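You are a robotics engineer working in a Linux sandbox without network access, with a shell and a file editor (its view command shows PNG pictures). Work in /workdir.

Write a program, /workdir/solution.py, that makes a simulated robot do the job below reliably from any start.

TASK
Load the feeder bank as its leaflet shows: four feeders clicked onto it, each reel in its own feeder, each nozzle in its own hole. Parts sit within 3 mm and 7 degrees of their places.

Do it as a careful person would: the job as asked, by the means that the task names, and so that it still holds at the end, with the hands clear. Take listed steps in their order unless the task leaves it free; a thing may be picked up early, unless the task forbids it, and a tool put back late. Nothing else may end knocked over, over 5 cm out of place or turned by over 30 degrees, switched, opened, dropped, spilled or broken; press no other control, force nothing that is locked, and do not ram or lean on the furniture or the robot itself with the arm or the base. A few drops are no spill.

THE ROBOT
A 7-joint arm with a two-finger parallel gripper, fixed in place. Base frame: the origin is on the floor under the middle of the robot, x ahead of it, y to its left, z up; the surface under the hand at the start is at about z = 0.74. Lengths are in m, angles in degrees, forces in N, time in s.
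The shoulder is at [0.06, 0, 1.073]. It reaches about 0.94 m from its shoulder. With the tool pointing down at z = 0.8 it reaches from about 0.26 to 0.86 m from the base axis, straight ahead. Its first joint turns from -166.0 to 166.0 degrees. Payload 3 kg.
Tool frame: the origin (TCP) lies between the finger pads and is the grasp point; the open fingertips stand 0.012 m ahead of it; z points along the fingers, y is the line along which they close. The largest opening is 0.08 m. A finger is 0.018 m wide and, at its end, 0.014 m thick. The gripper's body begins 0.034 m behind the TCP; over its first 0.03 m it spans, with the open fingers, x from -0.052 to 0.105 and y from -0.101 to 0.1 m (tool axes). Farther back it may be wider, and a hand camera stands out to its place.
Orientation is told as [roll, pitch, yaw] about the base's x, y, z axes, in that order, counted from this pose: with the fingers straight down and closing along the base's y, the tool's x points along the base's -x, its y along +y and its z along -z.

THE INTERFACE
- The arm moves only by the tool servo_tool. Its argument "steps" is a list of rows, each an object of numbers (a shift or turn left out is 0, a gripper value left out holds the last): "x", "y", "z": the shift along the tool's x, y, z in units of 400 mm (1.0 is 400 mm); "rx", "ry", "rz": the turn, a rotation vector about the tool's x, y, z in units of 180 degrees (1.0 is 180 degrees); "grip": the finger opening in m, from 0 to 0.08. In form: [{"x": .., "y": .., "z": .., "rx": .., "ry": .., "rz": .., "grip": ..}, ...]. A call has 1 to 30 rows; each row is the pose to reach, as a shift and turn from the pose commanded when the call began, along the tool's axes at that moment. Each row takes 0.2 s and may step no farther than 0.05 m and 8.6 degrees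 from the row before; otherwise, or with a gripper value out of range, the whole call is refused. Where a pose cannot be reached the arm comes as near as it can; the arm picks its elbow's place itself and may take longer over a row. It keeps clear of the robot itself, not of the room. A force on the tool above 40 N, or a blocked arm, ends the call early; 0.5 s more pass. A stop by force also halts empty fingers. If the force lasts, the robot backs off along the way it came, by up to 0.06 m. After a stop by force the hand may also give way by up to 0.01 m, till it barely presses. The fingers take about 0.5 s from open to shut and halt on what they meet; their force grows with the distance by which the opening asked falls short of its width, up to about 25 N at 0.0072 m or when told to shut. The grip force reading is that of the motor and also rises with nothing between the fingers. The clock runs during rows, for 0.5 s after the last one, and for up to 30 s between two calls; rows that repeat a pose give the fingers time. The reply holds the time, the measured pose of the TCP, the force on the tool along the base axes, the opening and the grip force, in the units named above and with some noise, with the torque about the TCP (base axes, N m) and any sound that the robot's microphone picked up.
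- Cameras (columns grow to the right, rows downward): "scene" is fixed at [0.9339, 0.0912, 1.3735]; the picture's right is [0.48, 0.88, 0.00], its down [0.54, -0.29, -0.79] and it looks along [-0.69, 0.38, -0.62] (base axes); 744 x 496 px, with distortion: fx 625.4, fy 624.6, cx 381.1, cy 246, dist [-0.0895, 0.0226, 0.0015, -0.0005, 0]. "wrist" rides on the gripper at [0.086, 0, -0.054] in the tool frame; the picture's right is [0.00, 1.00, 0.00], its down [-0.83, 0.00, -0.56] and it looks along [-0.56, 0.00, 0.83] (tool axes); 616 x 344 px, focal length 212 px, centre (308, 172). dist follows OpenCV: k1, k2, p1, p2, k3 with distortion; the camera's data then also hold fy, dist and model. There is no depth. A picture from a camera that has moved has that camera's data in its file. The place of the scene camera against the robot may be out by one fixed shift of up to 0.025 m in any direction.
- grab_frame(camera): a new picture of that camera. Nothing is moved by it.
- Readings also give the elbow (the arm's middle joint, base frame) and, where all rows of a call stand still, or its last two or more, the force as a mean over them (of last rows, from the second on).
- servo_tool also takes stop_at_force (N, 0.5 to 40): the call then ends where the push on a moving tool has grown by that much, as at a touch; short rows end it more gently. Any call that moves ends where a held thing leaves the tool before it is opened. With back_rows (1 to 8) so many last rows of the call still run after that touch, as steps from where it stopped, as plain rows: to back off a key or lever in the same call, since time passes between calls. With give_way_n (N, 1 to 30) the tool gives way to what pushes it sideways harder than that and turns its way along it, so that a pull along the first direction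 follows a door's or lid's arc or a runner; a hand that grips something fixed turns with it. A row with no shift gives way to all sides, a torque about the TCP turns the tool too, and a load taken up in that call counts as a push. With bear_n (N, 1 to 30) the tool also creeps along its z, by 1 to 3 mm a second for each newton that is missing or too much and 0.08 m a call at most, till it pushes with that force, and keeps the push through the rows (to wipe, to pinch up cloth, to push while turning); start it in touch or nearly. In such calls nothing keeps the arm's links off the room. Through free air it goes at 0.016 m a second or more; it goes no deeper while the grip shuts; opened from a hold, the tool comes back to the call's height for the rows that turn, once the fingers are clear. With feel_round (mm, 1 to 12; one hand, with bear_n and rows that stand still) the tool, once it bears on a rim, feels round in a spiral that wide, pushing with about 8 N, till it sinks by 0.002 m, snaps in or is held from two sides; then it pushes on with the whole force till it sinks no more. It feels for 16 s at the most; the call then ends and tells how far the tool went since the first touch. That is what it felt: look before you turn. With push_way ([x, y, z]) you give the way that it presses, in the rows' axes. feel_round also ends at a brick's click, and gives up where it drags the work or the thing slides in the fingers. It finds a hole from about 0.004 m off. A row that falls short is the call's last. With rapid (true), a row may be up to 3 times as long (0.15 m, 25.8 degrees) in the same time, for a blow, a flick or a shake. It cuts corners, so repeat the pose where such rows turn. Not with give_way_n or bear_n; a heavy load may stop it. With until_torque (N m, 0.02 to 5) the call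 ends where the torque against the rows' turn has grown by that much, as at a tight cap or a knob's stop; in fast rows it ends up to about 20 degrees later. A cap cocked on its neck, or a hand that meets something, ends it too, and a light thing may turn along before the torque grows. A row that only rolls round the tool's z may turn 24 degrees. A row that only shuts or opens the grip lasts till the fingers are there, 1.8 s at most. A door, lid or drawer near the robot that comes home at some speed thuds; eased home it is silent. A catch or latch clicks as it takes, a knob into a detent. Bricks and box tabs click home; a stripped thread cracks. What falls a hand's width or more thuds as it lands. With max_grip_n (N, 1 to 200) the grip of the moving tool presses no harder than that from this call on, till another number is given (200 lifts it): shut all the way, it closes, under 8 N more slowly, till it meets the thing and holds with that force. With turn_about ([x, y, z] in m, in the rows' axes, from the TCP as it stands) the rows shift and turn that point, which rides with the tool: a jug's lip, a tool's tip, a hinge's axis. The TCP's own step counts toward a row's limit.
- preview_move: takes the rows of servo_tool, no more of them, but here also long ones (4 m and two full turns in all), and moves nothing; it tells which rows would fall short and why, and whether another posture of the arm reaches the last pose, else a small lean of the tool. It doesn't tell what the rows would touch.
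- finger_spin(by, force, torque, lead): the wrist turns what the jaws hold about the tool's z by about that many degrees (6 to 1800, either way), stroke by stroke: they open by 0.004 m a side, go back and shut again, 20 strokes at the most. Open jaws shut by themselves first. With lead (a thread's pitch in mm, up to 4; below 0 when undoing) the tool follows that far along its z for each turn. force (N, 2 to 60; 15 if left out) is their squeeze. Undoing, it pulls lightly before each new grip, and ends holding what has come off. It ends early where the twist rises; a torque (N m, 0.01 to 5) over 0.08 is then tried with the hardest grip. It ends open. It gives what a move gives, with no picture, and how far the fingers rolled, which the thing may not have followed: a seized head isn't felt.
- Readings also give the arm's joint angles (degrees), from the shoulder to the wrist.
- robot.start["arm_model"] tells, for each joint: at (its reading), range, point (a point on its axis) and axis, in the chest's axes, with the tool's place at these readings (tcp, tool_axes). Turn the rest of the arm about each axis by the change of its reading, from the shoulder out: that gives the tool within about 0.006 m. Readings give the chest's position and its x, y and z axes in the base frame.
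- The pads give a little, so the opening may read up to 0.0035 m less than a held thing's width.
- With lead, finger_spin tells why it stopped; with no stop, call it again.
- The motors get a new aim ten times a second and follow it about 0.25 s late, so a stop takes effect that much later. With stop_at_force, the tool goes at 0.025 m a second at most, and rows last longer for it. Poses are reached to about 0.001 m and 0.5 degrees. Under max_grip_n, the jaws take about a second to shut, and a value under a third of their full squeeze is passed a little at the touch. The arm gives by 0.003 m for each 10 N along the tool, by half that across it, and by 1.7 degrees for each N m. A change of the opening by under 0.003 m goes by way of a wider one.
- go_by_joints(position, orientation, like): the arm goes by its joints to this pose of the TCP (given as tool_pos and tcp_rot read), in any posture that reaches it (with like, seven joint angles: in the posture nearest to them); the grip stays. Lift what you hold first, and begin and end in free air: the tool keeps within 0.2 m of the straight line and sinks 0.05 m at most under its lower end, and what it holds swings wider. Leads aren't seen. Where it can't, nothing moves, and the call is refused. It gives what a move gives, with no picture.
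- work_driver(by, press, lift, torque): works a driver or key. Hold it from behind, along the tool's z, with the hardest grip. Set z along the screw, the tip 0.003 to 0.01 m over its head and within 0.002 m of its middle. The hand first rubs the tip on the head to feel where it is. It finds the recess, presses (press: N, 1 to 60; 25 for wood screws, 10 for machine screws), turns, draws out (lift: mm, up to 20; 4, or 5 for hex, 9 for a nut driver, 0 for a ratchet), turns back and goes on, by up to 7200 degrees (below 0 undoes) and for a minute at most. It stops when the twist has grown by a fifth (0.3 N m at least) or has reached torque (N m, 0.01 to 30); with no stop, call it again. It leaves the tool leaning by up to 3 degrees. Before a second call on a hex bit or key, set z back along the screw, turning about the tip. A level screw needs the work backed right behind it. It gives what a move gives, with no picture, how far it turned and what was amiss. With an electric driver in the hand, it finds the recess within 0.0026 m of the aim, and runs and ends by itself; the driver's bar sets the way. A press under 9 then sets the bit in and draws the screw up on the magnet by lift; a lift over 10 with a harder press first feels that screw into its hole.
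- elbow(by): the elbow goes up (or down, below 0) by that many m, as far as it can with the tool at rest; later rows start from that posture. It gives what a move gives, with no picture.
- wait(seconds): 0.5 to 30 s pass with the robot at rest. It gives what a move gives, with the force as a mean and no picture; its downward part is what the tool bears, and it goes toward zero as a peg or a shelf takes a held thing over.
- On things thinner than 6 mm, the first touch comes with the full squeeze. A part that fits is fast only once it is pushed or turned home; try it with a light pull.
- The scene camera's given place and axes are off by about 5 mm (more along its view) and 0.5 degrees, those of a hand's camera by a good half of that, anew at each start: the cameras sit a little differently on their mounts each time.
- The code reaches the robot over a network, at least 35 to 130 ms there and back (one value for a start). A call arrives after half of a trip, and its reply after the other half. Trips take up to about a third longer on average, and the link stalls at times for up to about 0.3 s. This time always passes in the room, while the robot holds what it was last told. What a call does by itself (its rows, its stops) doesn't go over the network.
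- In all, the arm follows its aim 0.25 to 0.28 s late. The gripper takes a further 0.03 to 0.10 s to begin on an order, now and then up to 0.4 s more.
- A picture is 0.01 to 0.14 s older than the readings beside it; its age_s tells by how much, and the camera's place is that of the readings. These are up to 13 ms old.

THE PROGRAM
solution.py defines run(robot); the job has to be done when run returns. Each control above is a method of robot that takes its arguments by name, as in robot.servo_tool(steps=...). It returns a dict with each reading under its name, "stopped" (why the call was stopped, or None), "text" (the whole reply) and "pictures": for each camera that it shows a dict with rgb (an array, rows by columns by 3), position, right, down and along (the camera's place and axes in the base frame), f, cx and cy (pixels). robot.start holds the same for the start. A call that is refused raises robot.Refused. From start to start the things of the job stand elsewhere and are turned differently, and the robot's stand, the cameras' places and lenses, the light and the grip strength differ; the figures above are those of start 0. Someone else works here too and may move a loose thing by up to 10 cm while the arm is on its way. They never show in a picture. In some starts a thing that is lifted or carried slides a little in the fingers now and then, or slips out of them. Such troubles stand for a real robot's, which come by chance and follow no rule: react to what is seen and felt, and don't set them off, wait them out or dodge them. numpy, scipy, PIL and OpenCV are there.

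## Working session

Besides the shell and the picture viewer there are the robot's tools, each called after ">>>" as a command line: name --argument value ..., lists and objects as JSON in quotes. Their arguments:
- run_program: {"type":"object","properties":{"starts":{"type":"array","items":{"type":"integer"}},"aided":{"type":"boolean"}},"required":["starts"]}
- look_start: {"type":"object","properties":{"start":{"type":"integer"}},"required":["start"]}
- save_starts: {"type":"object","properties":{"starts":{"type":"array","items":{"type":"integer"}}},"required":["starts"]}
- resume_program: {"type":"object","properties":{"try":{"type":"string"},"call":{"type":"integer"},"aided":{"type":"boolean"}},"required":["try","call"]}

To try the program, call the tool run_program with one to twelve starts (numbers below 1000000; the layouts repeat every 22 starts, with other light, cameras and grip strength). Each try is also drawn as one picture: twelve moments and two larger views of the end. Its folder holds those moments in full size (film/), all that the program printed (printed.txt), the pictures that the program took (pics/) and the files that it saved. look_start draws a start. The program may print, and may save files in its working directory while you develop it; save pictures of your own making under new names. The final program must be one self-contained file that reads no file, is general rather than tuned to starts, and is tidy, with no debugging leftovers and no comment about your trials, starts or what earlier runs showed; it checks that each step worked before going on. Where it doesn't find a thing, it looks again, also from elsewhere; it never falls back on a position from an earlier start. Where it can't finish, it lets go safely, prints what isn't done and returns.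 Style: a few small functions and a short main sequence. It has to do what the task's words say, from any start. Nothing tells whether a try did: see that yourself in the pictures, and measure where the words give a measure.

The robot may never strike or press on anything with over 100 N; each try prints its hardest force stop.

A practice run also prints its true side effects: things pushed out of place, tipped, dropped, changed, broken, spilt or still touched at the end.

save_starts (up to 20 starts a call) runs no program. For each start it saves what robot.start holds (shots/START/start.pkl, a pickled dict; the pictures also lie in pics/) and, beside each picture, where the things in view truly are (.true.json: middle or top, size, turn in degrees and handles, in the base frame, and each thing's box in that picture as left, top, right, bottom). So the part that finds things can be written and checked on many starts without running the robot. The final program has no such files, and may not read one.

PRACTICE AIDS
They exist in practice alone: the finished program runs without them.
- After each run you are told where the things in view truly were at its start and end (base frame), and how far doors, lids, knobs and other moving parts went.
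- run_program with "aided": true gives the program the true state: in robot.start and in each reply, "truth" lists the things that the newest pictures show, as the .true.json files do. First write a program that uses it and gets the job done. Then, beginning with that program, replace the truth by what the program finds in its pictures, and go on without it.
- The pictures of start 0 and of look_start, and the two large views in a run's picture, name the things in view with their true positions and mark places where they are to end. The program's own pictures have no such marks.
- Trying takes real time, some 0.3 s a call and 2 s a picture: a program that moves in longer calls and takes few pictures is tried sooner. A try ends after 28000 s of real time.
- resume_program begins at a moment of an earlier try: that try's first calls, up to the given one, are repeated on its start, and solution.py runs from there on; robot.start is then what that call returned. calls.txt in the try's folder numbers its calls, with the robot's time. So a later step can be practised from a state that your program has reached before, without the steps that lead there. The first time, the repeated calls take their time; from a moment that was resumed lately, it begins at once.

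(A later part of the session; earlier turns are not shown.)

>>> run_program --starts '[109,110,111,112,113,114,115,116]' --aided true

```text
start 109: the program ran to its end; ended at 997 s after 772 calls; force stops 0; side effects: none; picture: runs/054_start109/film.png
truly, at the start (base frame, m): feeder bank middle [0.475, 0.483, 0.751], turned 0.0 degrees; mini reel middle [0.665, 0.498, 0.793], turned 0.0 degrees; mini reel middle [0.597, 0.498, 0.793], turned 0.0 degrees; mini reel middle [0.699, 0.498, 0.793], turned 0.0 degrees; mini reel middle [0.631, 0.498, 0.793], turned 0.0 degrees; placer nozzle middle [0.735, 0.411, 0.756], turned -15.0 degrees; placer nozzle middle [0.629, 0.365, 0.756], turned -101.0 degrees; tape feeder middle [0.366, 0.301, 0.749], turned 61.0 degrees; tape feeder middle [0.289, 0.49, 0.772], turned 2.0 degrees; tape feeder middle [0.323, 0.491, 0.772], turned 2.0 degrees; tape feeder middle [0.357, 0.492, 0.772], turned 2.0 degrees
truly, at the end (base frame, m): feeder bank middle [0.475, 0.482, 0.751], turned 0.0 degrees; mini reel middle [0.422, 0.515, 0.824], turned 1.0 degrees; mini reel middle [0.457, 0.515, 0.824], turned 0.0 degrees; mini reel middle [0.494, 0.516, 0.824], turned 0.0 degrees; mini reel middle [0.529, 0.516, 0.824], turned 0.0 degrees; placer nozzle middle [0.452, 0.403, 0.768], turned 77.0 degrees; placer nozzle middle [0.5, 0.404, 0.768], turned -99.0 degrees; tape feeder middle [0.457, 0.495, 0.781], turned 0.0 degrees; tape feeder middle [0.493, 0.496, 0.781], turned 0.0 degrees; tape feeder middle [0.529, 0.496, 0.781], turned 0.0 degrees; tape feeder middle [0.421, 0.495, 0.781], turned 0.0 degrees; reel stand middle [0.648, 0.467, 0.751], turned 0.0 degrees
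Looking again: the feeder is not between the fingers.
Looking again: the feeder is not between the fingers.
Looking again: no feeder can be taken to its place.
Looking again: the feeder is not between the fingers.
The bank is loaded.

start 110: the program ran to its end; ended at 766 s after 639 calls; force stops 0; side effects: none; picture: runs/054_start110/film.png
truly, at the start (base frame, m): feeder bank middle [0.365, 0.507, 0.751], turned 0.0 degrees; mini reel middle [0.594, 0.543, 0.793], turned 8.0 degrees; mini reel middle [0.527, 0.534, 0.793], turned 8.0 degrees; mini reel middle [0.628, 0.547, 0.793], turned 8.0 degrees; mini reel middle [0.561, 0.538, 0.793], turned 8.0 degrees; placer nozzle middle [0.603, 0.408, 0.756], turned 84.0 degrees; placer nozzle middle [0.326, 0.628, 0.756], turned 79.0 degrees; tape feeder middle [0.148, 0.395, 0.772], turned -1.0 degrees; tape feeder middle [0.182, 0.394, 0.772], turned -1.0 degrees; tape feeder middle [0.216, 0.394, 0.772], turned -1.0 degrees; tape feeder middle [0.25, 0.393, 0.772], turned -1.0 degrees; feeder stand middle [0.199, 0.394, 0.746], turned -1.0 degrees
truly, at the end (base frame, m): feeder bank middle [0.365, 0.507, 0.751], turned 0.0 degrees; mini reel middle [0.31, 0.54, 0.824], turned 0.0 degrees; mini reel middle [0.346, 0.54, 0.824], turned 0.0 degrees; mini reel middle [0.382, 0.54, 0.824], turned 0.0 degrees; mini reel middle [0.418, 0.54, 0.824], turned 0.0 degrees; placer nozzle middle [0.341, 0.427, 0.768], turned 84.0 degrees; placer nozzle middle [0.389, 0.428, 0.768], turned -11.0 degrees; tape feeder middle [0.419, 0.52, 0.781], turned 0.0 degrees; tape feeder middle [0.383, 0.52, 0.781], turned 0.0 degrees; tape feeder middle [0.311, 0.52, 0.781], turned 0.0 degrees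; tape feeder middle [0.347, 0.52, 0.781], turned 0.0 degrees; reel stand middle [0.582, 0.509, 0.751], turned 8.0 degrees
Looking again: the views of the bank do not agree.
Looking again: the feeder is not between the fingers.
Looking again: the feeder is not between the fingers.
The bank is loaded.

start 111: the program ran to its end; ended at 1076 s after 843 calls; force stops 0; side effects: none; picture: runs/054_start111/film.png
truly, at the start (base frame, m): feeder bank middle [0.612, 0.143, 0.751], turned -42.0 degrees; mini reel middle [0.77, -0.011, 0.793], turned -39.0 degrees; mini reel middle [0.717, 0.031, 0.793], turned -39.0 degrees; mini reel middle [0.797, -0.033, 0.793], turned -39.0 degrees; mini reel middle [0.744, 0.01, 0.793], turned -39.0 degrees; placer nozzle middle [0.859, 0.04, 0.756], turned -168.0 degrees; placer nozzle middle [0.578, -0.054, 0.756], turned 102.0 degrees; tape feeder middle [0.429, 0.314, 0.772], turned -45.0 degrees; tape feeder middle [0.363, 0.16, 0.749], turned -143.0 degrees; tape feeder middle [0.477, 0.266, 0.772], turned -45.0 degrees; tape feeder middle [0.502, 0.03, 0.749], turned -117.0 degrees; reel stand middle [0.738, -0.025, 0.751], turned -39.0 degrees
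truly, at the end (base frame, m): feeder bank middle [0.612, 0.143, 0.751], turned -42.0 degrees; mini reel middle [0.595, 0.204, 0.824], turned -42.0 degrees; mini reel middle [0.621, 0.18, 0.824], turned -42.0 degrees; mini reel middle [0.648, 0.155, 0.824], turned -42.0 degrees; mini reel middle [0.674, 0.131, 0.824], turned -42.0 degrees; placer nozzle middle [0.541, 0.1, 0.768], turned 167.0 degrees; placer nozzle middle [0.577, 0.069, 0.768], turned -162.0 degrees; tape feeder middle [0.66, 0.116, 0.781], turned -42.0 degrees; tape feeder middle [0.607, 0.165, 0.781], turned -42.0 degrees; tape feeder middle [0.581, 0.189, 0.781], turned -42.0 degrees; tape feeder middle [0.634, 0.141, 0.781], turned -42.0 degrees; reel stand middle [0.738, -0.025, 0.751], turned -39.0 degrees; thumb nut middle [0.982, -0.268, 0.83], turned -45.0 degrees; finger guard middle [1.008, -0.293, 0.818], turned -45.0 degrees; feeder bank leaflet middle [0.752, 0.307, 0.873], turned -45.0 degrees; drive fan middle [1.008, -0.293, 0.805], turned -45.0 degrees
Looking again: the feeder is not between the fingers.
Looking again: the feeder is not between the fingers.
Looking again: the feeder is not between the fingers.
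The bank is loaded.

start 112: the program ran to its end; ended at 581 s after 353 calls; force stops 0; side effects: none; picture: runs/054_start112/film.png
truly, at the start (base frame, m): feeder bank middle [0.38, 0.504, 0.751], turned 178.0 degrees; mini reel middle [0.572, 0.466, 0.793], turned -2.0 degrees; mini reel middle [0.504, 0.469, 0.793], turned -2.0 degrees; mini reel middle [0.606, 0.465, 0.793], turned -2.0 degrees; mini reel middle [0.538, 0.468, 0.793], turned -2.0 degrees; placer nozzle middle [0.271, 0.481, 0.756], turned 18.0 degrees; placer nozzle middle [0.68, 0.559, 0.756], turned -74.0 degrees; tape feeder middle [0.124, 0.544, 0.772], turned -5.0 degrees; tape feeder middle [0.208, 0.341, 0.749], turned -64.0 degrees; tape feeder middle [0.192, 0.538, 0.772], turned -5.0 degrees; tape feeder middle [0.225, 0.535, 0.772], turned -5.0 degrees; feeder stand middle [0.175, 0.539, 0.746], turned -5.0 degrees; feeder bank leaflet middle [0.365, 0.749, 0.873], turned 0.0 degrees; reel stand middle [0.554, 0.436, 0.751], turned -2.0 degrees
truly, at the end (base frame, m): feeder bank middle [0.38, 0.504, 0.751], turned 178.0 degrees; mini reel middle [0.572, 0.466, 0.793], turned -2.0 degrees; mini reel middle [0.504, 0.469, 0.793], turned -2.0 degrees; mini reel middle [0.606, 0.465, 0.793], turned -2.0 degrees; mini reel middle [0.538, 0.468, 0.793], turned -2.0 degrees; placer nozzle middle [0.401, 0.344, 0.756], turned 150.0 degrees; placer nozzle middle [0.68, 0.559, 0.756], turned -74.0 degrees; tape feeder middle [0.31, 0.346, 0.816], turned 179.0 degrees; tape feeder middle [0.398, 0.491, 0.781], turned 178.0 degrees; tape feeder middle [0.192, 0.538, 0.772], turned -5.0 degrees; tape feeder middle [0.225, 0.535, 0.772], turned -5.0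 degrees; reel stand middle [0.554, 0.436, 0.751], turned -2.0 degrees; feeder stand middle [0.175, 0.539, 0.746], turned -5.0 degrees; feeder bank leaflet middle [0.365, 0.749, 0.873], turned 0.0 degrees
Looking again: the feeder is not between the fingers.
Looking again: the hand cannot be raised.
Looking again: the hand cannot be raised.
Looking again: the hand cannot be raised.
Not in place: feeder, feeder, feeder, white reel, blue reel, yellow reel, red reel, green nozzle, orange nozzle.

start 113: the program ran to its end; ended at 1217 s after 604 calls; force stops 0; side effects: wj feeder0 on the floor; picture: runs/054_start113/film.png
truly, at the start (base frame, m): feeder bank middle [0.627, 0.027, 0.751], turned -44.0 degrees; mini reel middle [0.787, -0.083, 0.793], turned -45.0 degrees; mini reel middle [0.739, -0.035, 0.793], turned -45.0 degrees; mini reel middle [0.811, -0.107, 0.793], turned -45.0 degrees; mini reel middle [0.763, -0.059, 0.793], turned -45.0 degrees; placer nozzle middle [0.64, -0.166, 0.756], turned 99.0 degrees; placer nozzle middle [0.794, 0.023, 0.756], turned 112.0 degrees; tape feeder middle [0.406, 0.173, 0.772], turned -50.0 degrees; tape feeder middle [0.428, 0.147, 0.772], turned -50.0 degrees; tape feeder middle [0.45, 0.121, 0.772], turned -50.0 degrees; tape feeder middle [0.472, 0.095, 0.772], turned -50.0 degrees; reel stand middle [0.753, -0.093, 0.751], turned -45.0 degrees; feeder stand middle [0.439, 0.134, 0.746], turned -50.0 degrees
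truly, at the end (base frame, m): feeder bank middle [0.626, 0.028, 0.751], turned -44.0 degrees; mini reel middle [0.787, -0.083, 0.793], turned -45.0 degrees; mini reel middle [0.739, -0.035, 0.793], turned -45.0 degrees; mini reel middle [0.811, -0.107, 0.793], turned -45.0 degrees; mini reel middle [0.763, -0.059, 0.793], turned -45.0 degrees; placer nozzle middle [0.64, -0.166, 0.756], turned 99.0 degrees; placer nozzle middle [0.794, 0.023, 0.756], turned 112.0 degrees; tape feeder middle [0.528, -0.088, 0.749], turned -7.0 degrees; tape feeder middle [0.648, 0.024, 0.782], turned -44.0 degrees; tape feeder middle [0.622, 0.049, 0.782], turned -44.0 degrees; reel stand middle [0.753, -0.093, 0.751], turned -45.0 degrees; feeder stand middle [0.439, 0.134, 0.746], turned -50.0 degrees
Looking again: the feeder is not between the fingers.
Looking again: the feeder is not between the fingers.
Looking again: the feeder is not between the fingers.
Looking again: no feeder can be taken to its place.
Looking again: the feeder is not between the fingers.
Not in place: feeder, feeder, white reel, blue reel, yellow reel, red reel, green nozzle, orange nozzle.

start 114: the program ran to its end; ended at 444 s after 274 calls; force stops 0; side effects: none; picture: runs/054_start114/film.png
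truly, at the start (base frame, m): feeder bank middle [0.403, 0.452, 0.751], turned 127.0 degrees; mini reel middle [0.61, 0.377, 0.793], turned -45.0 degrees; mini reel middle [0.562, 0.425, 0.793], turned -45.0 degrees; mini reel middle [0.634, 0.353, 0.793], turned -45.0 degrees; mini reel middle [0.586, 0.401, 0.793], turned -45.0 degrees; placer nozzle middle [0.559, 0.227, 0.756], turned -5.0 degrees; placer nozzle middle [0.692, 0.367, 0.756], turned 140.0 degrees; tape feeder middle [0.278, 0.675, 0.772], turned -43.0 degrees; tape feeder middle [0.303, 0.652, 0.772], turned -43.0 degrees; tape feeder middle [0.327, 0.628, 0.772], turned -43.0 degrees; tape feeder middle [0.352, 0.605, 0.772], turned -43.0 degrees; thumb nut middle [0.841, 0.086, 0.83], turned -45.0 degrees
truly, at the end (base frame, m): feeder bank middle [0.403, 0.451, 0.751], turned 127.0 degrees; mini reel middle [0.61, 0.377, 0.793], turned -45.0 degrees; mini reel middle [0.562, 0.425, 0.793], turned -45.0 degrees; mini reel middle [0.634, 0.353, 0.793], turned -45.0 degrees; mini reel middle [0.586, 0.401, 0.793], turned -45.0 degrees; placer nozzle middle [0.559, 0.227, 0.756], turned -5.0 degrees; placer nozzle middle [0.692, 0.367, 0.756], turned 140.0 degrees; tape feeder middle [0.278, 0.675, 0.772], turned -43.0 degrees; tape feeder middle [0.303, 0.652, 0.772], turned -43.0 degrees; tape feeder middle [0.594, 0.022, 0.749], turned -138.0 degrees; tape feeder middle [0.404, 0.429, 0.781], turned 127.0 degrees; thumb nut middle [0.841, 0.086, 0.83], turned -45.0 degrees; finger guard middle [0.866, 0.06, 0.818], turned -45.0 degrees; drive fan middle [0.866, 0.06, 0.805], turned -45.0 degrees; thumb nut middle [0.892, 0.035, 0.83], turned -45.0 degrees; drive heat sink middle [0.866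, 0.06, 0.786], turned -45.0 degrees
Looking again: the feeder is not between the fingers.
Looking again: the feeder is not between the fingers.
Looking again: the feeder is not between the fingers.
Not in place: feeder, feeder, feeder, white reel, blue reel, yellow reel, red reel, green nozzle, orange nozzle.

start 115: the program ran to its end; ended at 1191 s after 870 calls; force stops 0; side effects: none; picture: runs/054_start115/film.png
truly, at the start (base frame, m): feeder bank middle [0.461, 0.49, 0.751], turned -2.0 degrees; mini reel middle [0.666, 0.471, 0.793], turned -3.0 degrees; mini reel middle [0.598, 0.475, 0.793], turned -3.0 degrees; mini reel middle [0.7, 0.469, 0.793], turned -3.0 degrees; mini reel middle [0.632, 0.473, 0.793], turned -3.0 degrees; placer nozzle middle [0.556, 0.305, 0.756], turned -151.0 degrees; placer nozzle middle [0.766, 0.497, 0.756], turned 139.0 degrees; tape feeder middle [0.194, 0.306, 0.749], turned -56.0 degrees; tape feeder middle [0.265, 0.476, 0.772], turned 0.0 degrees; tape feeder middle [0.299, 0.477, 0.772], turned 0.0 degrees; tape feeder middle [0.333, 0.477, 0.772], turned 0.0 degrees; feeder stand middle [0.282, 0.476, 0.746], turned 0.0 degrees; reel stand middle [0.647, 0.441, 0.751], turned -3.0 degrees; feeder bank leaflet middle [0.465, 0.699, 0.873], turned 0.0 degrees
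truly, at the end (base frame, m): feeder bank middle [0.461, 0.49, 0.751], turned -2.0 degrees; mini reel middle [0.407, 0.525, 0.824], turned -1.0 degrees; mini reel middle [0.443, 0.524, 0.824], turned -2.0 degrees; mini reel middle [0.479, 0.522, 0.824], turned -1.0 degrees; mini reel middle [0.515, 0.522, 0.824], turned -2.0 degrees; placer nozzle middle [0.435, 0.412, 0.768], turned -151.0 degrees; placer nozzle middle [0.483, 0.41, 0.768], turned -132.0 degrees; tape feeder middle [0.443, 0.503, 0.781], turned -2.0 degrees; tape feeder middle [0.407, 0.504, 0.781], turned -1.0 degrees; tape feeder middle [0.515, 0.501, 0.781], turned -2.0 degrees; tape feeder middle [0.479, 0.502, 0.781], turned -1.0 degrees; reel stand middle [0.647, 0.441, 0.751], turned -3.0 degrees
Looking again: the feeder is not between the fingers.
Looking again: the feeder is not between the fingers.
Looking again: the feeder is not where it should be.
Looking again: the feeder is not between the fingers.
Looking again: the feeder is not between the fingers.
The bank is loaded.

start 116: the program ran to its end; ended at 610 s after 556 calls; force stops 0; side effects: none; picture: runs/054_start116/film.png
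truly, at the start (base frame, m): feeder bank middle [0.366, 0.469, 0.751], turned 8.0 degrees; mini reel middle [0.568, 0.563, 0.793], turned -4.0 degrees; mini reel middle [0.5, 0.567, 0.793], turned -4.0 degrees; mini reel middle [0.602, 0.561, 0.793], turned -4.0 degrees; mini reel middle [0.534, 0.565, 0.793], turned -4.0 degrees; placer nozzle middle [0.348, 0.624, 0.756], turned -71.0 degrees; placer nozzle middle [0.481, 0.408, 0.756], turned 177.0 degrees; tape feeder middle [0.111, 0.539, 0.772], turned 2.0 degrees; tape feeder middle [0.145, 0.54, 0.772], turned 2.0 degrees; tape feeder middle [0.179, 0.541, 0.772], turned 2.0 degrees; tape feeder middle [0.213, 0.542, 0.772], turned 2.0 degrees
truly, at the end (base frame, m): feeder bank middle [0.366, 0.468, 0.751], turned 9.0 degrees; mini reel middle [0.308, 0.493, 0.824], turned 8.0 degrees; mini reel middle [0.343, 0.499, 0.824], turned 8.0 degrees; mini reel middle [0.379, 0.504, 0.824], turned 9.0 degrees; mini reel middle [0.415, 0.509, 0.824], turned 8.0 degrees; placer nozzle middle [0.354, 0.387, 0.768], turned -16.0 degrees; placer nozzle middle [0.401, 0.394, 0.768], turned 156.0 degrees; tape feeder middle [0.417, 0.489, 0.781], turned 8.0 degrees; tape feeder middle [0.382, 0.484, 0.781], turned 9.0 degrees; tape feeder middle [0.311, 0.473, 0.781], turned 9.0 degrees; tape feeder middle [0.346, 0.479, 0.781], turned 8.0 degrees; reel stand middle [0.549, 0.533, 0.751], turned -4.0 degrees
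Looking again: the feeder is not between the fingers.
The bank is loaded.
```

```bash
cd /workdir; wc -l dev/*.py; for s in 112 113 114; do echo == $s; grep 'INJECT\|TROUBLE\|odd\|PROP\|ASIDE\|PUSH\|SEARCH' runs/054_start$s/log.txt | cut -c1-170; done
```

```text
   110 dev/arm.py
    33 dev/boxes.py
    60 dev/collect.py
     1 dev/d1.py
     1 dev/d2.py
     1 dev/d3.py
     2 dev/d4.py
     9 dev/e9.py
    32 dev/exp1.py
    23 dev/exp10.py
    32 dev/exp11.py
    26 dev/exp12.py
    38 dev/exp13.py
    24 dev/exp2.py
    14 dev/exp3.py
    55 dev/exp4.py
    25 dev/exp5.py
    35 dev/exp6.py
    18 dev/exp7.py
    22 dev/exp8.py
    23 dev/explib.py
    52 dev/geo.py
   279 dev/job.py
    60 dev/kin.py
   193 dev/plan.py
   189 dev/scene.py
   269 dev/see.py
   106 dev/shapes.py
     3 dev/state.py
   103 dev/trace.py
  1838 total
== 112
  36   47.2    odd tape feeder [0.208, 0.341, 0.749] -64.0 90 [0.74, 0.758]
  36   47.2 ASIDE green nozzle cost 2.8 w8 g[0 0 34] lean 1/0 to [400 344 740] cpu26
  75  108.9 ASIDE feeder cost 5.3 w45 g[-8 -36 22] lean 30/60 to [321 355 816] cpu29
 177  223.7 INJECTED DROP feeder [182 539 900] []
 182  223.7 TROUBLE mount the feeder is not between the fingers ['mount', 'bring', 'travel', 'jump', 'note']
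 204  260.0 SEARCH feeder [184 543 859] missing [] ['0.50', '0.49', '0.42', '0.60'] cpu55
 223  305.7 SEARCHED feeder 0.54 [225.2 535.1 752.9] yaw-5.2 up[0.00 -0.00 1.00] TRUE[-0.2 -0.1 0.1] yaw-5.0 tilt0 cpu76
 223  305.7 SEARCHED feeder 0.51 [191.7 538.5 753.1] yaw-5.3 up[0.00 0.00 1.00] TRUE[0.4 -0.4 -0.1] yaw-5.0 tilt0 cpu76
 223  305.7 SEARCHED feeder 0.60 [148.6 534.9 762.5] yaw-20.5 up[1.00 0.00 -0.03] TRUE[0.1 0.1 0.9] yaw-130.0 tilt90 cpu76
 223  305.7    odd tape feeder [0.13, 0.542, 0.762] -130.0 90 [0.753, 0.771]
 223  305.7 ASIDE feeder cost 6.8 w45 g[11 -36 22] lean 5/85 to [310 366 816] cpu79
 269  378.5 TROUBLE pick the hand cannot be raised ['pick', 'travel', 'raised']
 290  406.2 SEARCH feeder [309 365 816] missing [] ['0.49', '0.49', '0.42', '0.41'] cpu99
 310  448.0 SEARCHED feeder 0.53 [226.0 534.6 752.6] yaw-5.8 up[-0.00 -0.00 1.00] TRUE[-1.1 0.3 0.4] yaw-5.0 tilt0 cpu144
 310  448.0 SEARCHED feeder 0.52 [192.5 537.6 752.6] yaw-5.6 up[-0.00 0.00 1.00] TRUE[-0.5 0.3 0.4] yaw-5.0 tilt0 cpu144
 310  448.0 SEARCHED feeder 0.40 [310.6 365.4 815.8] yaw-48.5 up[-0.00 -1.00 -0.00] TRUE[0.2 -0.2 0.4] yaw179.0 tilt90 cpu144
 310  448.0    odd tape feeder [0.31, 0.346, 0.816] 179.0 90 [0.74, 0.892]
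 311  479.5 TROUBLE pick the hand cannot be raised ['pick', 'travel', 'raised']
 330  504.3 SEARCH feeder [311 365 816] missing [] ['0.50', '0.48', '0.44', '0.40'] cpu164
 350  544.9 SEARCHED feeder 0.53 [226.2 534.7 752.8] yaw-5.9 up[0.00 -0.00 1.00] TRUE[-1.3 0.2 0.2] yaw-5.0 tilt0 cpu204
 350  544.9 SEARCHED feeder 0.52 [192.8 537.9 752.7] yaw-5.8 up[0.00 0.00 1.00] TRUE[-0.8 0.1 0.3] yaw-5.0 tilt0 cpu204
 350  544.9 SEARCHED feeder 0.40 [310.6 365.8 816.3] yaw3.2 up[0.00 -1.00 -0.01] TRUE[0.1 0.2 0.8] yaw179.0 tilt90 cpu204
 350  544.9    odd tape feeder [0.31, 0.346, 0.816] 179.0 90 [0.74, 0.892]
 351  576.2 TROUBLE pick the hand cannot be raised ['pick', 'travel', 'raised']
== 113
  86  110.3 INJECTED DROP feeder [416 92 900] ['heard: thud']
  91  110.3 TROUBLE mount the feeder is not between the fingers ['mount', 'bring', 'travel', 'creep', 'jump', 'note']
 110  139.7 SEARCH feeder [450 121 858] missing [] ['0.59', '0.55', '0.51', '0.69'] cpu41
 130  183.9 SEARCHED feeder 0.59 [428.9 147.0 753.1] yaw-50.0 up[0.00 -0.00 1.00] TRUE[-0.5 -0.7 -0.1] yaw-50.0 tilt0 cpu65
 130  183.9 SEARCHED feeder 0.59 [406.7 173.1 752.8] yaw-50.0 up[-0.00 0.00 1.00] TRUE[-0.4 -0.5 0.2] yaw-50.0 tilt0 cpu65
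 130  183.9 SEARCHED feeder 0.68 [456.0 113.1 761.7] yaw-48.7 up[-1.00 -0.01 0.01] TRUE[-0.1 -0.2 1.0] yaw48.0 tilt90 cpu65
 130  183.9    odd tape feeder [0.469, 0.098, 0.762] 48.0 90 [0.753, 0.771]
 130  183.9 ASIDE feeder cost 6.5 w45 g[-11 -36 22] lean 5/85 to [538 -152 816] cpu67
 232  321.4 INJECTED DROP feeder [594 71 900] []
 237  321.4 TROUBLE mount the feeder is not between the fingers ['mount', 'bring', 'travel', 'jump', 'note']
 256  353.6 SEARCH feeder [597 75 859] missing ['feeder'] ['0.56', '0.55', '0.52'] cpu105
 275  406.1 SEARCHED feeder 0.62 [405.3 174.1 752.0] yaw-49.6 up[-0.04 -0.02 1.00] TRUE[1.1 0.2 1.1] yaw-50.0 tilt0 cpu160
 312  510.8    odd tape feeder [0.596, 0.07, 0.781] -46.0 52 [0.757, 0.805]
 328  559.7 TROUBLE mount the feeder is not between the fingers ['mount', 'bring', 'travel', 'creep', 'jump', 'note']
 349  585.0 SEARCH feeder [404 174 854] missing ['feeder'] ['0.57', '0.56'] cpu325
 406  730.8    odd tape feeder [-0.28, 0.897, 0.009] -147.0 90 [0.0, 0.018]
 406  730.8    odd tape feeder [0.596, 0.07, 0.781] -46.0 52 [0.757, 0.805]
 406  730.8 TROUBLE fill no feeder can be taken to its place ['fill']
 427  786.5 SEARCH feeder [404 174 854] missing ['feeder'] ['0.55', '0.55'] cpu492
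 447  830.6 SEARCHED feeder 0.54 [585.8 80.4 768.1] yaw-45.4 up[-0.78 0.00 0.62] TRUE[-1.0 0.0 0.4] yaw-46.0 tilt52 cpu542
 484  932.5    odd tape feeder [-0.28, 0.897, 0.009] -147.0 90 [0.0, 0.018]
 484  932.5    odd tape feeder [0.596, 0.07, 0.781] -46.0 52 [0.757, 0.805]
 484  932.5 PUSH feeder cost 0.2 w0 g[-7 -99 28] lean 0/0 to [629 122 768] cpu681
 530 1013.5 SEARCH feeder [629 122 768] missing ['feeder'] ['0.55', '0.55', '0.65'] cpu707
 541 1052.8 SEARCHED feeder 0.65 [614.5 120.7 771.1] yaw-44.4 up[-1.00 -0.00 0.01] TRUE[0.3 0.3 1.0] yaw3.0 tilt90 cpu734
 580 1153.4    odd tape feeder [-0.28, 0.897, 0.009] -147.0 90 [0.0, 0.018]
 580 1153.4    odd tape feeder [0.629, 0.107, 0.771] 3.0 90 [0.762, 0.78]
 580 1153.4 ASIDE feeder cost 7.5 w45 g[-6 62 22] lean 5/5 to [515 -152 749] cpu845
 599 1207.3 TROUBLE set_aside the feeder is not between the fingers ['set_aside', 'put_down', 'bring', 'travel', 'creep', 'jump', 'note']
== 114
  97  130.7 INJECTED DROP feeder [370 530 902] ['heard: thud']
 102  130.7 TROUBLE mount the feeder is not between the fingers ['mount', 'bring', 'travel', 'jump', 'note']
 122  163.0 SEARCH feeder [367 534 860] missing [] ['0.41', '0.40', '0.37', '0.61'] cpu48
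 136  205.4 SEARCHED feeder 0.44 [279.1 675.0 753.1] yaw-44.0 up[-0.00 0.00 1.00] TRUE[-0.8 -0.7 -0.1] yaw-43.0 tilt0 cpu91
 136  205.4 SEARCHED feeder 0.63 [360.6 562.4 768.1] yaw31.5 up[-1.00 -0.08 -0.01] TRUE[-0.2 0.5 0.5] yaw-53.0 tilt89 cpu91
 136  205.4 SEARCHED feeder 0.43 [301.8 652.8 753.3] yaw-43.8 up[-0.05 -0.01 1.00] TRUE[0.5 0.1 -0.3] yaw-43.0 tilt0 cpu91
 136  205.4    odd tape feeder [0.377, 0.573, 0.768] -53.0 89 [0.753, 0.784]
 136  205.4 ASIDE feeder cost 3.3 w45 g[-8 -36 22] lean 13/72 to [713 -19 816] cpu93
 203  311.8 TROUBLE mount the feeder is not between the fingers ['mount', 'bring', 'travel', 'jump', 'note']
 226  338.7 SEARCH feeder [631 167 903] missing [] ['0.42', '0.40', '0.37', '0.74'] cpu115
 245  381.1 SEARCHED feeder 0.40 [303.1 652.6 753.1] yaw-44.5 up[0.00 -0.00 1.00] TRUE[0.3 -0.5 -0.1] yaw-43.0 tilt0 cpu138
 245  381.1 SEARCHED feeder 0.72 [617.1 126.2 747.6] yaw-259.4 up[1.00 -0.01 0.03] TRUE[0.9 -0.3 0.6] yaw98.0 tilt90 cpu138
 245  381.1 SEARCHED feeder 0.46 [275.5 678.2 752.2] yaw-43.1 up[-0.08 -0.02 1.00] TRUE[2.4 -1.0 1.1] yaw-43.0 tilt0 cpu138
 245  381.1    odd tape feeder [0.621, 0.107, 0.749] 98.0 90 [0.74, 0.758]
 245  381.1 ASIDE feeder cost 3.5 w45 g[6 -36 22] lean 5/85 to [705 10 816] cpu140
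 264  429.0 INJECTED DROP feeder [636 -14 860] []
 269  429.0 TROUBLE set_aside the feeder is not between the fingers ['set_aside', 'put_down', 'bring', 'travel', 'jump', 'note']
```

```bash
cd /workdir; cat dev/arm.py; cat dev/job.py
```

```text
class Trouble(Exception):
    """A step did not work out."""


class Arm:
    """Moves the tool, and keeps track of what it holds and of how many feeders it has heard click in and not out."""

    GIVE = np.array([0.15, 0.15, 0.3]) * MM

    def __init__(self, robot):
        self.robot, self.chain, self.clicks = robot, Chain(robot.start), 0
        self.held = self.grasp = self.origin = None
        self.note(robot.start)

    def note(self, reply):
        self.pose = shift(*reply["tool_pos"])
        self.pose[:3, :3] = Rotation.from_euler("xyz", reply["tcp_rot"], degrees=True).as_matrix()
        self.pose = self.pose @ DOWN
        self.opening, self.force = reply["gripper_width"], np.array(reply["force"])
        self.joints, self.stopped = np.array(reply["joint angles"]), reply["stopped"]
        heard = " ".join(re.findall("heard.*", reply["text"]))
        self.clicks += heard.count("snap") - heard.count("pop")
        if self.held:
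            self.held.pose = self.pose @ inv(self.grasp.pose)
            if self.opening < 0.85 * self.grasp.width or "left the tool" in (self.stopped or ""):
                lost, self.held = self.held, None
                raise Trouble(f"the {lost.name} is not between the fingers")

    def bulk(self):
        """The boxes that ride with the tool, in its frame."""
        return HAND + fingers(self.opening) + (self.held.boxes(inv(self.grasp.pose)) if self.held else [])

    def jump(self, goal, joints=None):
        """Goes to a pose by the joints, which lands more exactly than a straight line does."""
        joints = self.chain.solve(goal, self.joints) if joints is None else joints
        if joints is None:
            raise Trouble("a pose is out of reach")
        with warnings.catch_warnings(action="ignore"):
            angles = Rotation.from_matrix((goal @ DOWN)[:3, :3]).as_euler("xyz", degrees=True)
        self.note(self.robot.go_by_joints(position=goal[:3, 3].tolist(), orientation=angles.tolist(),
                                          like=joints.tolist()))
        if self.stopped:
            raise Trouble("the arm was stopped on its way")

    def creep(self, goal, step=0.005):
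        """Goes straight to a pose in short exact steps, and tells whether nothing was in the way."""
        way = (goal - self.pose)[:3, 3]
        for left in np.linspace(1, 0, int(np.linalg.norm(way) / step + 0.9) + 1)[1:]:
            self.jump(shift(*-way * left) @ goal)
            if np.linalg.norm(self.force) > 6:
                return False
        return True

    def slide(self, way, step=0.005, **options):
        """Shifts the tool smoothly along a way given in the base's axes, and tells whether it ran to its end."""
        count = min(29, int(np.linalg.norm(way) / step)) + 1
        row = np.array(way) @ self.pose[:3, :3] / 0.4 / count
        self.note(self.robot.servo_tool(steps=[dict(zip("xyz", (row * k).tolist())) for k in range(1, count + 1)],
                                        **options))
        return not self.stopped

    def bear(self, force, depth):
        """Sinks slowly, by a given depth at most, until it pushes with a force."""
        self.slide([0, 0, -depth], 0.001, stop_at_force=force)

    def feel(self):
        """Feels round on a rim for the hole, and sinks into it."""
        self.note(self.robot.servo_tool(steps=[{}] * 10, bear_n=10, feel_round=4, push_way=(-self.pose[2, :3]).tolist()))

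    def ease(self, load):
        """Takes all strain off the arm but a downward load (N)."""
        axes = self.pose[:3, :3]
        self.slide(axes @ (self.GIVE * ((self.force - [0, 0, load]) @ axes)))

    def grip(self, opening, force=60):
        self.note(self.robot.servo_tool(steps=[{"grip": float(min(opening, 0.08))}] * 2, max_grip_n=force))

    def raised(self, pose, height, near):
        """The pose lifted to a height, drawn in as far as the reach demands, and its joint angles."""
        for inward in np.arange(0, 0.15, 0.02):
            lifted = shift(*-inward * pose[:2, 3], max(height - pose[2, 3], 0)) @ pose
            joints = self.chain.solve(lifted, near)
            if joints is not None:
                return lifted, joints
        raise Trouble("the hand cannot be raised")

    def clears(self, start, end, obstacles):
        """Whether the swing between two postures keeps well clear of the obstacles."""
        riding = self.bulk()
        for joints in np.linspace(start, end, int(np.abs(end - start).max() / 2) + 2):
            pose = self.chain.forward(joints)[0]
            if gaps([pose @ part for part in riding] + [self.chain.forearm(joints)], obstacles).min() < 25:
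                return False
        return True

    def travel(self, goal, obstacles):
        """Goes up as far as the obstacles demand, across, and down to a pose in free air."""
        posture = self.chain.solve(goal)
        for height in np.arange(0.84, 1.25, 0.03):
            (top, start), (over, end) = self.raised(self.pose, height, self.joints), self.raised(goal, height, posture)
            if self.clears(start, end, obstacles + [TABLE_TOP]):
                self.creep(top, 0.06)
                for joints in np.linspace(start, end, int(np.abs(end - start).max() / 45) + 2)[1:]:
                    self.jump(self.chain.forward(joints)[0], joints)
                if self.creep(goal, 0.04):
                    return
                break
        raise Trouble("the way is blocked")


def enter(arm, hand, way):
    """Creeps along a way in to a pose, and tries a little to either side where it meets something."""
    for side in (0, 1, -1, 2, -2):
        aim = hand @ shift(y=side * MM)
        arm.jump(shift(*-way) @ aim)
        if arm.creep(aim):
            return
        arm.creep(shift(*-way) @ aim, 0.04)
    raise Trouble("the way in is blocked")


def pick(scene, thing, grasp):
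    arm = scene.arm
    opening = grasp.width + 2 * play(thing.pose @ grasp.pose, grasp.width, scene.bulk(thing))
    arm.grip(opening)
    arm.travel(thing.pose @ grasp.pose @ shift(z=-BACK), scene.bulk())
    thing.pose = scene.confirm(thing, scene.snap())
    hand = thing.pose @ grasp.pose
    enter(arm, hand, hand[:3, 2] * 0.03)
    arm.grip(0)
    hold = grasp.then or grasp
    if not 0.85 * hold.width < arm.opening < grasp.width + 3 * MM:
        arm.grip(opening)
        raise Trouble(f"the fingers have not closed on the {thing.name}")
    arm.held, arm.grasp, arm.origin = thing, hold, thing.pose
    arm.slide([0, 0, 0.09 if hold is HANGING else 0.03])


def regard(arm, view):
    """Corrects the grasp if the view shows that a feeder, held by its sides, has slid in the fingers."""
    if arm.held.kind == "feeder" and arm.opening < 0.025:
        kept = fit(Thing("held feeder", arm.held.pose), [view], [], (0.6, 0.5, 0.6, 0.3, 0.6, 0.3), 3, frame=arm.pose)
        slid = [Thing("held feeder", arm.pose @ shift(x, 0, z) @ inv(arm.grasp.pose))
                for x in (0, -0.01, 0.01) for z in (0, 0.01)]
        scores = [fit(seen, [view], [], (6, 0.5, 6, 0.3, 8, 0.3), frame=arm.pose)
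                  - 7 * np.linalg.norm((seen.pose - arm.held.pose)[:3, 3]) for seen in slid]
        if max(scores) > max(kept + 0.05, 0.52):
            arm.grasp = dataclasses.replace(arm.grasp, pose=inv(slid[np.argmax(scores)].pose) @ arm.pose)


def bring(scene, goal):
    """Carries the held thing over a goal, checks the grasp, and gives the view from there."""
    arm = scene.arm
    arm.travel(shift(z=HOVER) @ goal @ arm.grasp.pose, scene.bulk(arm.held))
    view = scene.snap()
    regard(arm, view)
    arm.jump(shift(z=HOVER) @ goal @ arm.grasp.pose)
    return view


def lower(arm, goal):
    """Lowers the held thing until it rests at the goal."""
    enter(arm, shift(z=0.012) @ goal @ arm.grasp.pose, np.array([0, 0, 0.012 - HOVER]))
    arm.bear(3, 0.022)


def insert(arm, goal):
    """Brings the held thing's pins or tip home in their holes, and feels for the holes where it misses them."""
    hand, clicks = goal @ arm.grasp.pose, arm.clicks
    force, slack = (8, 0.0035) if arm.held.kind == "feeder" else (3, 0.0065)

    def home():
        return arm.clicks > clicks or (arm.pose - hand)[2, 3] < slack

    for offset in (0, 4, -4):
        aim = shift(*np.cross(hand[:3, 1], [0, 0, offset * MM])) @ hand
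        arm.creep(shift(z=0.02) @ aim, 0.015)
        if arm.creep(shift(z=0.004) @ aim, 0.004):
            arm.bear(force, 0.014)
        if not home():
            arm.feel()
            arm.bear(force, 0.014)
        if home():
            return
        arm.slide([0, 0, 0.012])
    raise Trouble(f"the {arm.held.name} does not go in")


def release(scene, load):
    """Opens the fingers while they still push down a little, and backs off."""
    arm, thing = scene.arm, scene.arm.held
    arm.ease(load)
    arm.grip(0, 5)
    arm.held = None
    arm.grip(arm.grasp.width + 2 * max(play(arm.pose, arm.grasp.width, scene.bulk(thing)), 1.6 * MM))
    arm.creep(arm.pose @ shift(z=-0.024), 0.008)
    arm.creep(arm.pose @ shift(z=0.024 - BACK), 0.04)


def put_down(scene, goal):
    thing = scene.arm.held
    bring(scene, goal)
    lower(scene.arm, goal)
    release(scene, 1)
    thing.pose = shift(*(thing.pose - goal)[:2, 3]) @ goal
    thing.pose = scene.confirm(thing, scene.snap())


def set_aside(scene, move):
    pick(scene, move.thing, move.grasp)
    put_down(scene, move.goal)


def prop_up(scene, move):
    """Lets an edge turn a fallen nozzle in the lightly shut fingers, far enough for the hand to stand it up."""
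    arm, thing = scene.arm, move.thing
    pick(scene, thing, move.grasp)
    bring(scene, move.goal)
    arm.creep(shift(z=0.02) @ move.goal @ arm.grasp.pose, 0.015)
    arm.grip(0, 4)
    arm.creep(move.goal @ arm.grasp.pose, 0.004)
    arm.grip(0)
    arm.grasp = PROPPED
    arm.creep(shift(z=0.04) @ arm.pose @ shift(-0.01), 0.02)
    move = plan(scene, thing, stopovers(scene, thing, np.eye(4), []), grasps=[PROPPED])
    if not move:
        raise Trouble(f"there is no room to stand the {thing.name} up")
    put_down(scene, move.goal)


def mount(scene, move):
    arm, thing = scene.arm, move.thing
    pick(scene, thing, move.grasp)
    scene.confirm(scene.bank, bring(scene, move.goal), 0.003)
    (lower if thing.kind == "reel" else insert)(arm, move.goal)
    release(scene, 5 if thing.kind == "feeder" else 1)
    thing.pose = move.goal
    scene.confirm(thing, scene.snap(), 0.004)


def push(scene, move):
    """Slides a part along with the shut fingers, and looks where it has ended up."""
    arm, thing, hand = scene.arm, move.thing, move.thing.pose @ move.grasp.pose
    arm.grip(0)
    arm.travel(hand @ shift(z=-BACK), scene.bulk())
    if arm.creep(hand @ shift(z=-0.03), 0.03) and arm.creep(hand):
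        arm.creep(move.goal @ move.grasp.pose)
        thing.pose = arm.pose @ inv(move.grasp.pose)
    arm.creep(arm.pose @ shift(z=-BACK), 0.02)
    let_go(scene)
    scene.survey()


def attempt(action, scene, move):
    """Carries out a move; a grasp that leads to trouble is less likely to be chosen again."""
    move.grasp.cost += 0.6
    scene.suspect, scene.fresh = move.thing, False
    action(scene, move)
    move.grasp.cost -= 0.6
    scene.suspect = None


def seated(scene):
    """The parts that sit in their places, by the number of the place."""
    return {index: thing for index, (name, place) in enumerate(PLACES) for thing in scene.named(name)
            if np.linalg.norm((scene.bank.pose @ place - thing.pose)[:3, 3]) < 0.005}


def advance(scene, parts, place):
    """Mounts one of the parts, or else stands one up or moves it to free ground; tells whether any could be moved."""
    direct = [move for thing in parts if (move := plan(scene, thing, seats(scene, thing, place)))]
    if direct:
        attempt(mount, scene, min(direct, key=lambda move: move.cost))
        return True
    for thing in parts:
        if thing.kind == "nozzle" and thing.pose[2, 2] < 0.5 and (move := plan(scene, thing, ledges(scene), grasps=[FALLEN])):
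            attempt(prop_up, scene, move)
            return True
        if move := detour(scene, thing, place):
            attempt(set_aside, scene, move)
            return True
    return False


def make_room(scene, thing):
    """Sets aside a loose part that keeps the hand from taking this one; tells whether there was any."""
    loose = [other for other in scene.things if other.name in dict(PLACES) and other not in [thing, *seated(scene).values()]]
    near = {other: gap for other in loose if (gap := gaps(other.boxes(), thing.boxes(), 90).min()) < 90}
    if takeable(scene.arm.chain, thing, thing.pose, scene.bulk(thing, *near)):
        for other in sorted(near, key=near.get):
            if move := detour(scene, other, dict(PLACES)[other.name]):
                attempt(set_aside, scene, move)
                return True
    return False


def dislodge(scene, fallen):
    """Pushes one of the fallen parts, the flattest first, to where it can be taken; tells whether any could be pushed."""
    for thing in sorted(fallen, key=lambda thing: -abs(thing.pose[2, 0])):
        if (thing.kind != "reel" or abs(thing.pose[2, 0]) > 0.95) and (move := shove(scene, thing)):
            attempt(push, scene, move)
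            return True
    return False


def fill(scene, index):
    """Fills one place, with a fallen part rather than a standing one."""
    name, place = PLACES[index]
    for _ in range(6):
        loose = [thing for thing in scene.named(name) if thing not in seated(scene).values()]
        stowed = [thing for thing in loose if any(alike(thing.pose, slot, 0.008, 10) for slot in scene.slots(name))]
        fallen = [thing for thing in loose if thing not in stowed]
        if not (advance(scene, fallen, place) or advance(scene, stowed, place)
                or any(make_room(scene, thing) for thing in loose) or scene.fresh and dislodge(scene, fallen)):
            break
        if index in seated(scene):
            return
    raise Trouble(f"no {name} can be taken to its place")


def secure(scene):
    """Once all feeders are on the bank, presses on them or their reels until all have been heard to click in."""
    arm, filled = scene.arm, [PLACES[index] for index in seated(scene)]
    parts = [Thing(name, scene.bank.pose @ place) for name, place in filled if "nozzle" not in name]
    for force, part in itertools.product((6, 12), parts):
        if arm.clicks < len(LANES) <= len(parts) and (move := plan(scene, part, [(0, part.pose)], grasps=PRESSES[part.kind])):
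            hand = part.pose @ move.grasp.pose
            arm.grip(0)
            arm.travel(hand @ shift(z=-0.03), scene.bulk())
            arm.creep(hand, 0.01)
            arm.bear(force, 0.015)
            arm.creep(hand @ shift(z=-0.04), 0.02)
    if arm.clicks < len(LANES) and len(parts) == 2 * len(LANES):
        print("A feeder was pressed home but not heard to click.")
        arm.clicks = len(LANES)


def free_nozzles(scene):
    """Moves aside any nozzle that the loaded bank would make hard to get at."""
    later = copy.copy(scene)
    later.things = [thing for thing in scene.things if thing.kind not in ("feeder", "reel")]
    later.things += [Thing(name, scene.bank.pose @ place) for name, place in PLACES if "nozzle" not in name]
    for name, place in PLACES:
        for thing in scene.named(name) if "nozzle" in name else []:
            now = thing not in seated(scene).values() and plan(scene, thing, [(0, thing.pose)])
            if now and not plan(later, thing, [(0, thing.pose)], now.cost + 3) and (move := detour(scene, thing, place)):
                attempt(set_aside, scene, move)


def let_go(scene):
    """Puts back what is in the hand and backs away."""
    arm = scene.arm
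    with contextlib.suppress(Trouble, arm.robot.Refused):
        if arm.held and effort(arm.chain, arm.origin, arm.grasp, scene.bulk(arm.held)) < np.inf:
            arm.slide([0, 0, 0.02])
            bring(scene, arm.origin)
            lower(arm, arm.origin)
    with contextlib.suppress(Trouble, arm.robot.Refused):
        if arm.held:
            arm.slide([0, 0, -0.06], 0.002, stop_at_force=3)
            release(scene, 1)
    arm.held = None
    with contextlib.suppress(Trouble, arm.robot.Refused):
        arm.slide([0, 0, 0.05])
        arm.travel(overhead(0.55, heading(arm.pose[:3, 3])), scene.bulk() or [UNSEEN])


def run(robot):
    scene, troubles = Scene(Arm(robot)), Counter()
    while troubles.total() < 12 and max(troubles.values(), default=0) < 3:
        try:
            scene.survey()
            secure(scene)
            if len(seated(scene)) == len(PLACES):
                break
            free_nozzles(scene)
            for index in range(len(PLACES)):
                if index not in seated(scene):
                    fill(scene, index)
                    secure(scene)
            troubles["a part does not stay in place"] += 1
        except (Trouble, robot.Refused) as trouble:
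            print(f"Looking again: {trouble}.")
            troubles[str(trouble), len(seated(scene))] += 1
            let_go(scene)
    undone = [name for index, (name, _) in enumerate(PLACES) if index not in seated(scene)]
    print("Not in place: " + ", ".join(undone) + "." if undone else "The bank is loaded.")
```

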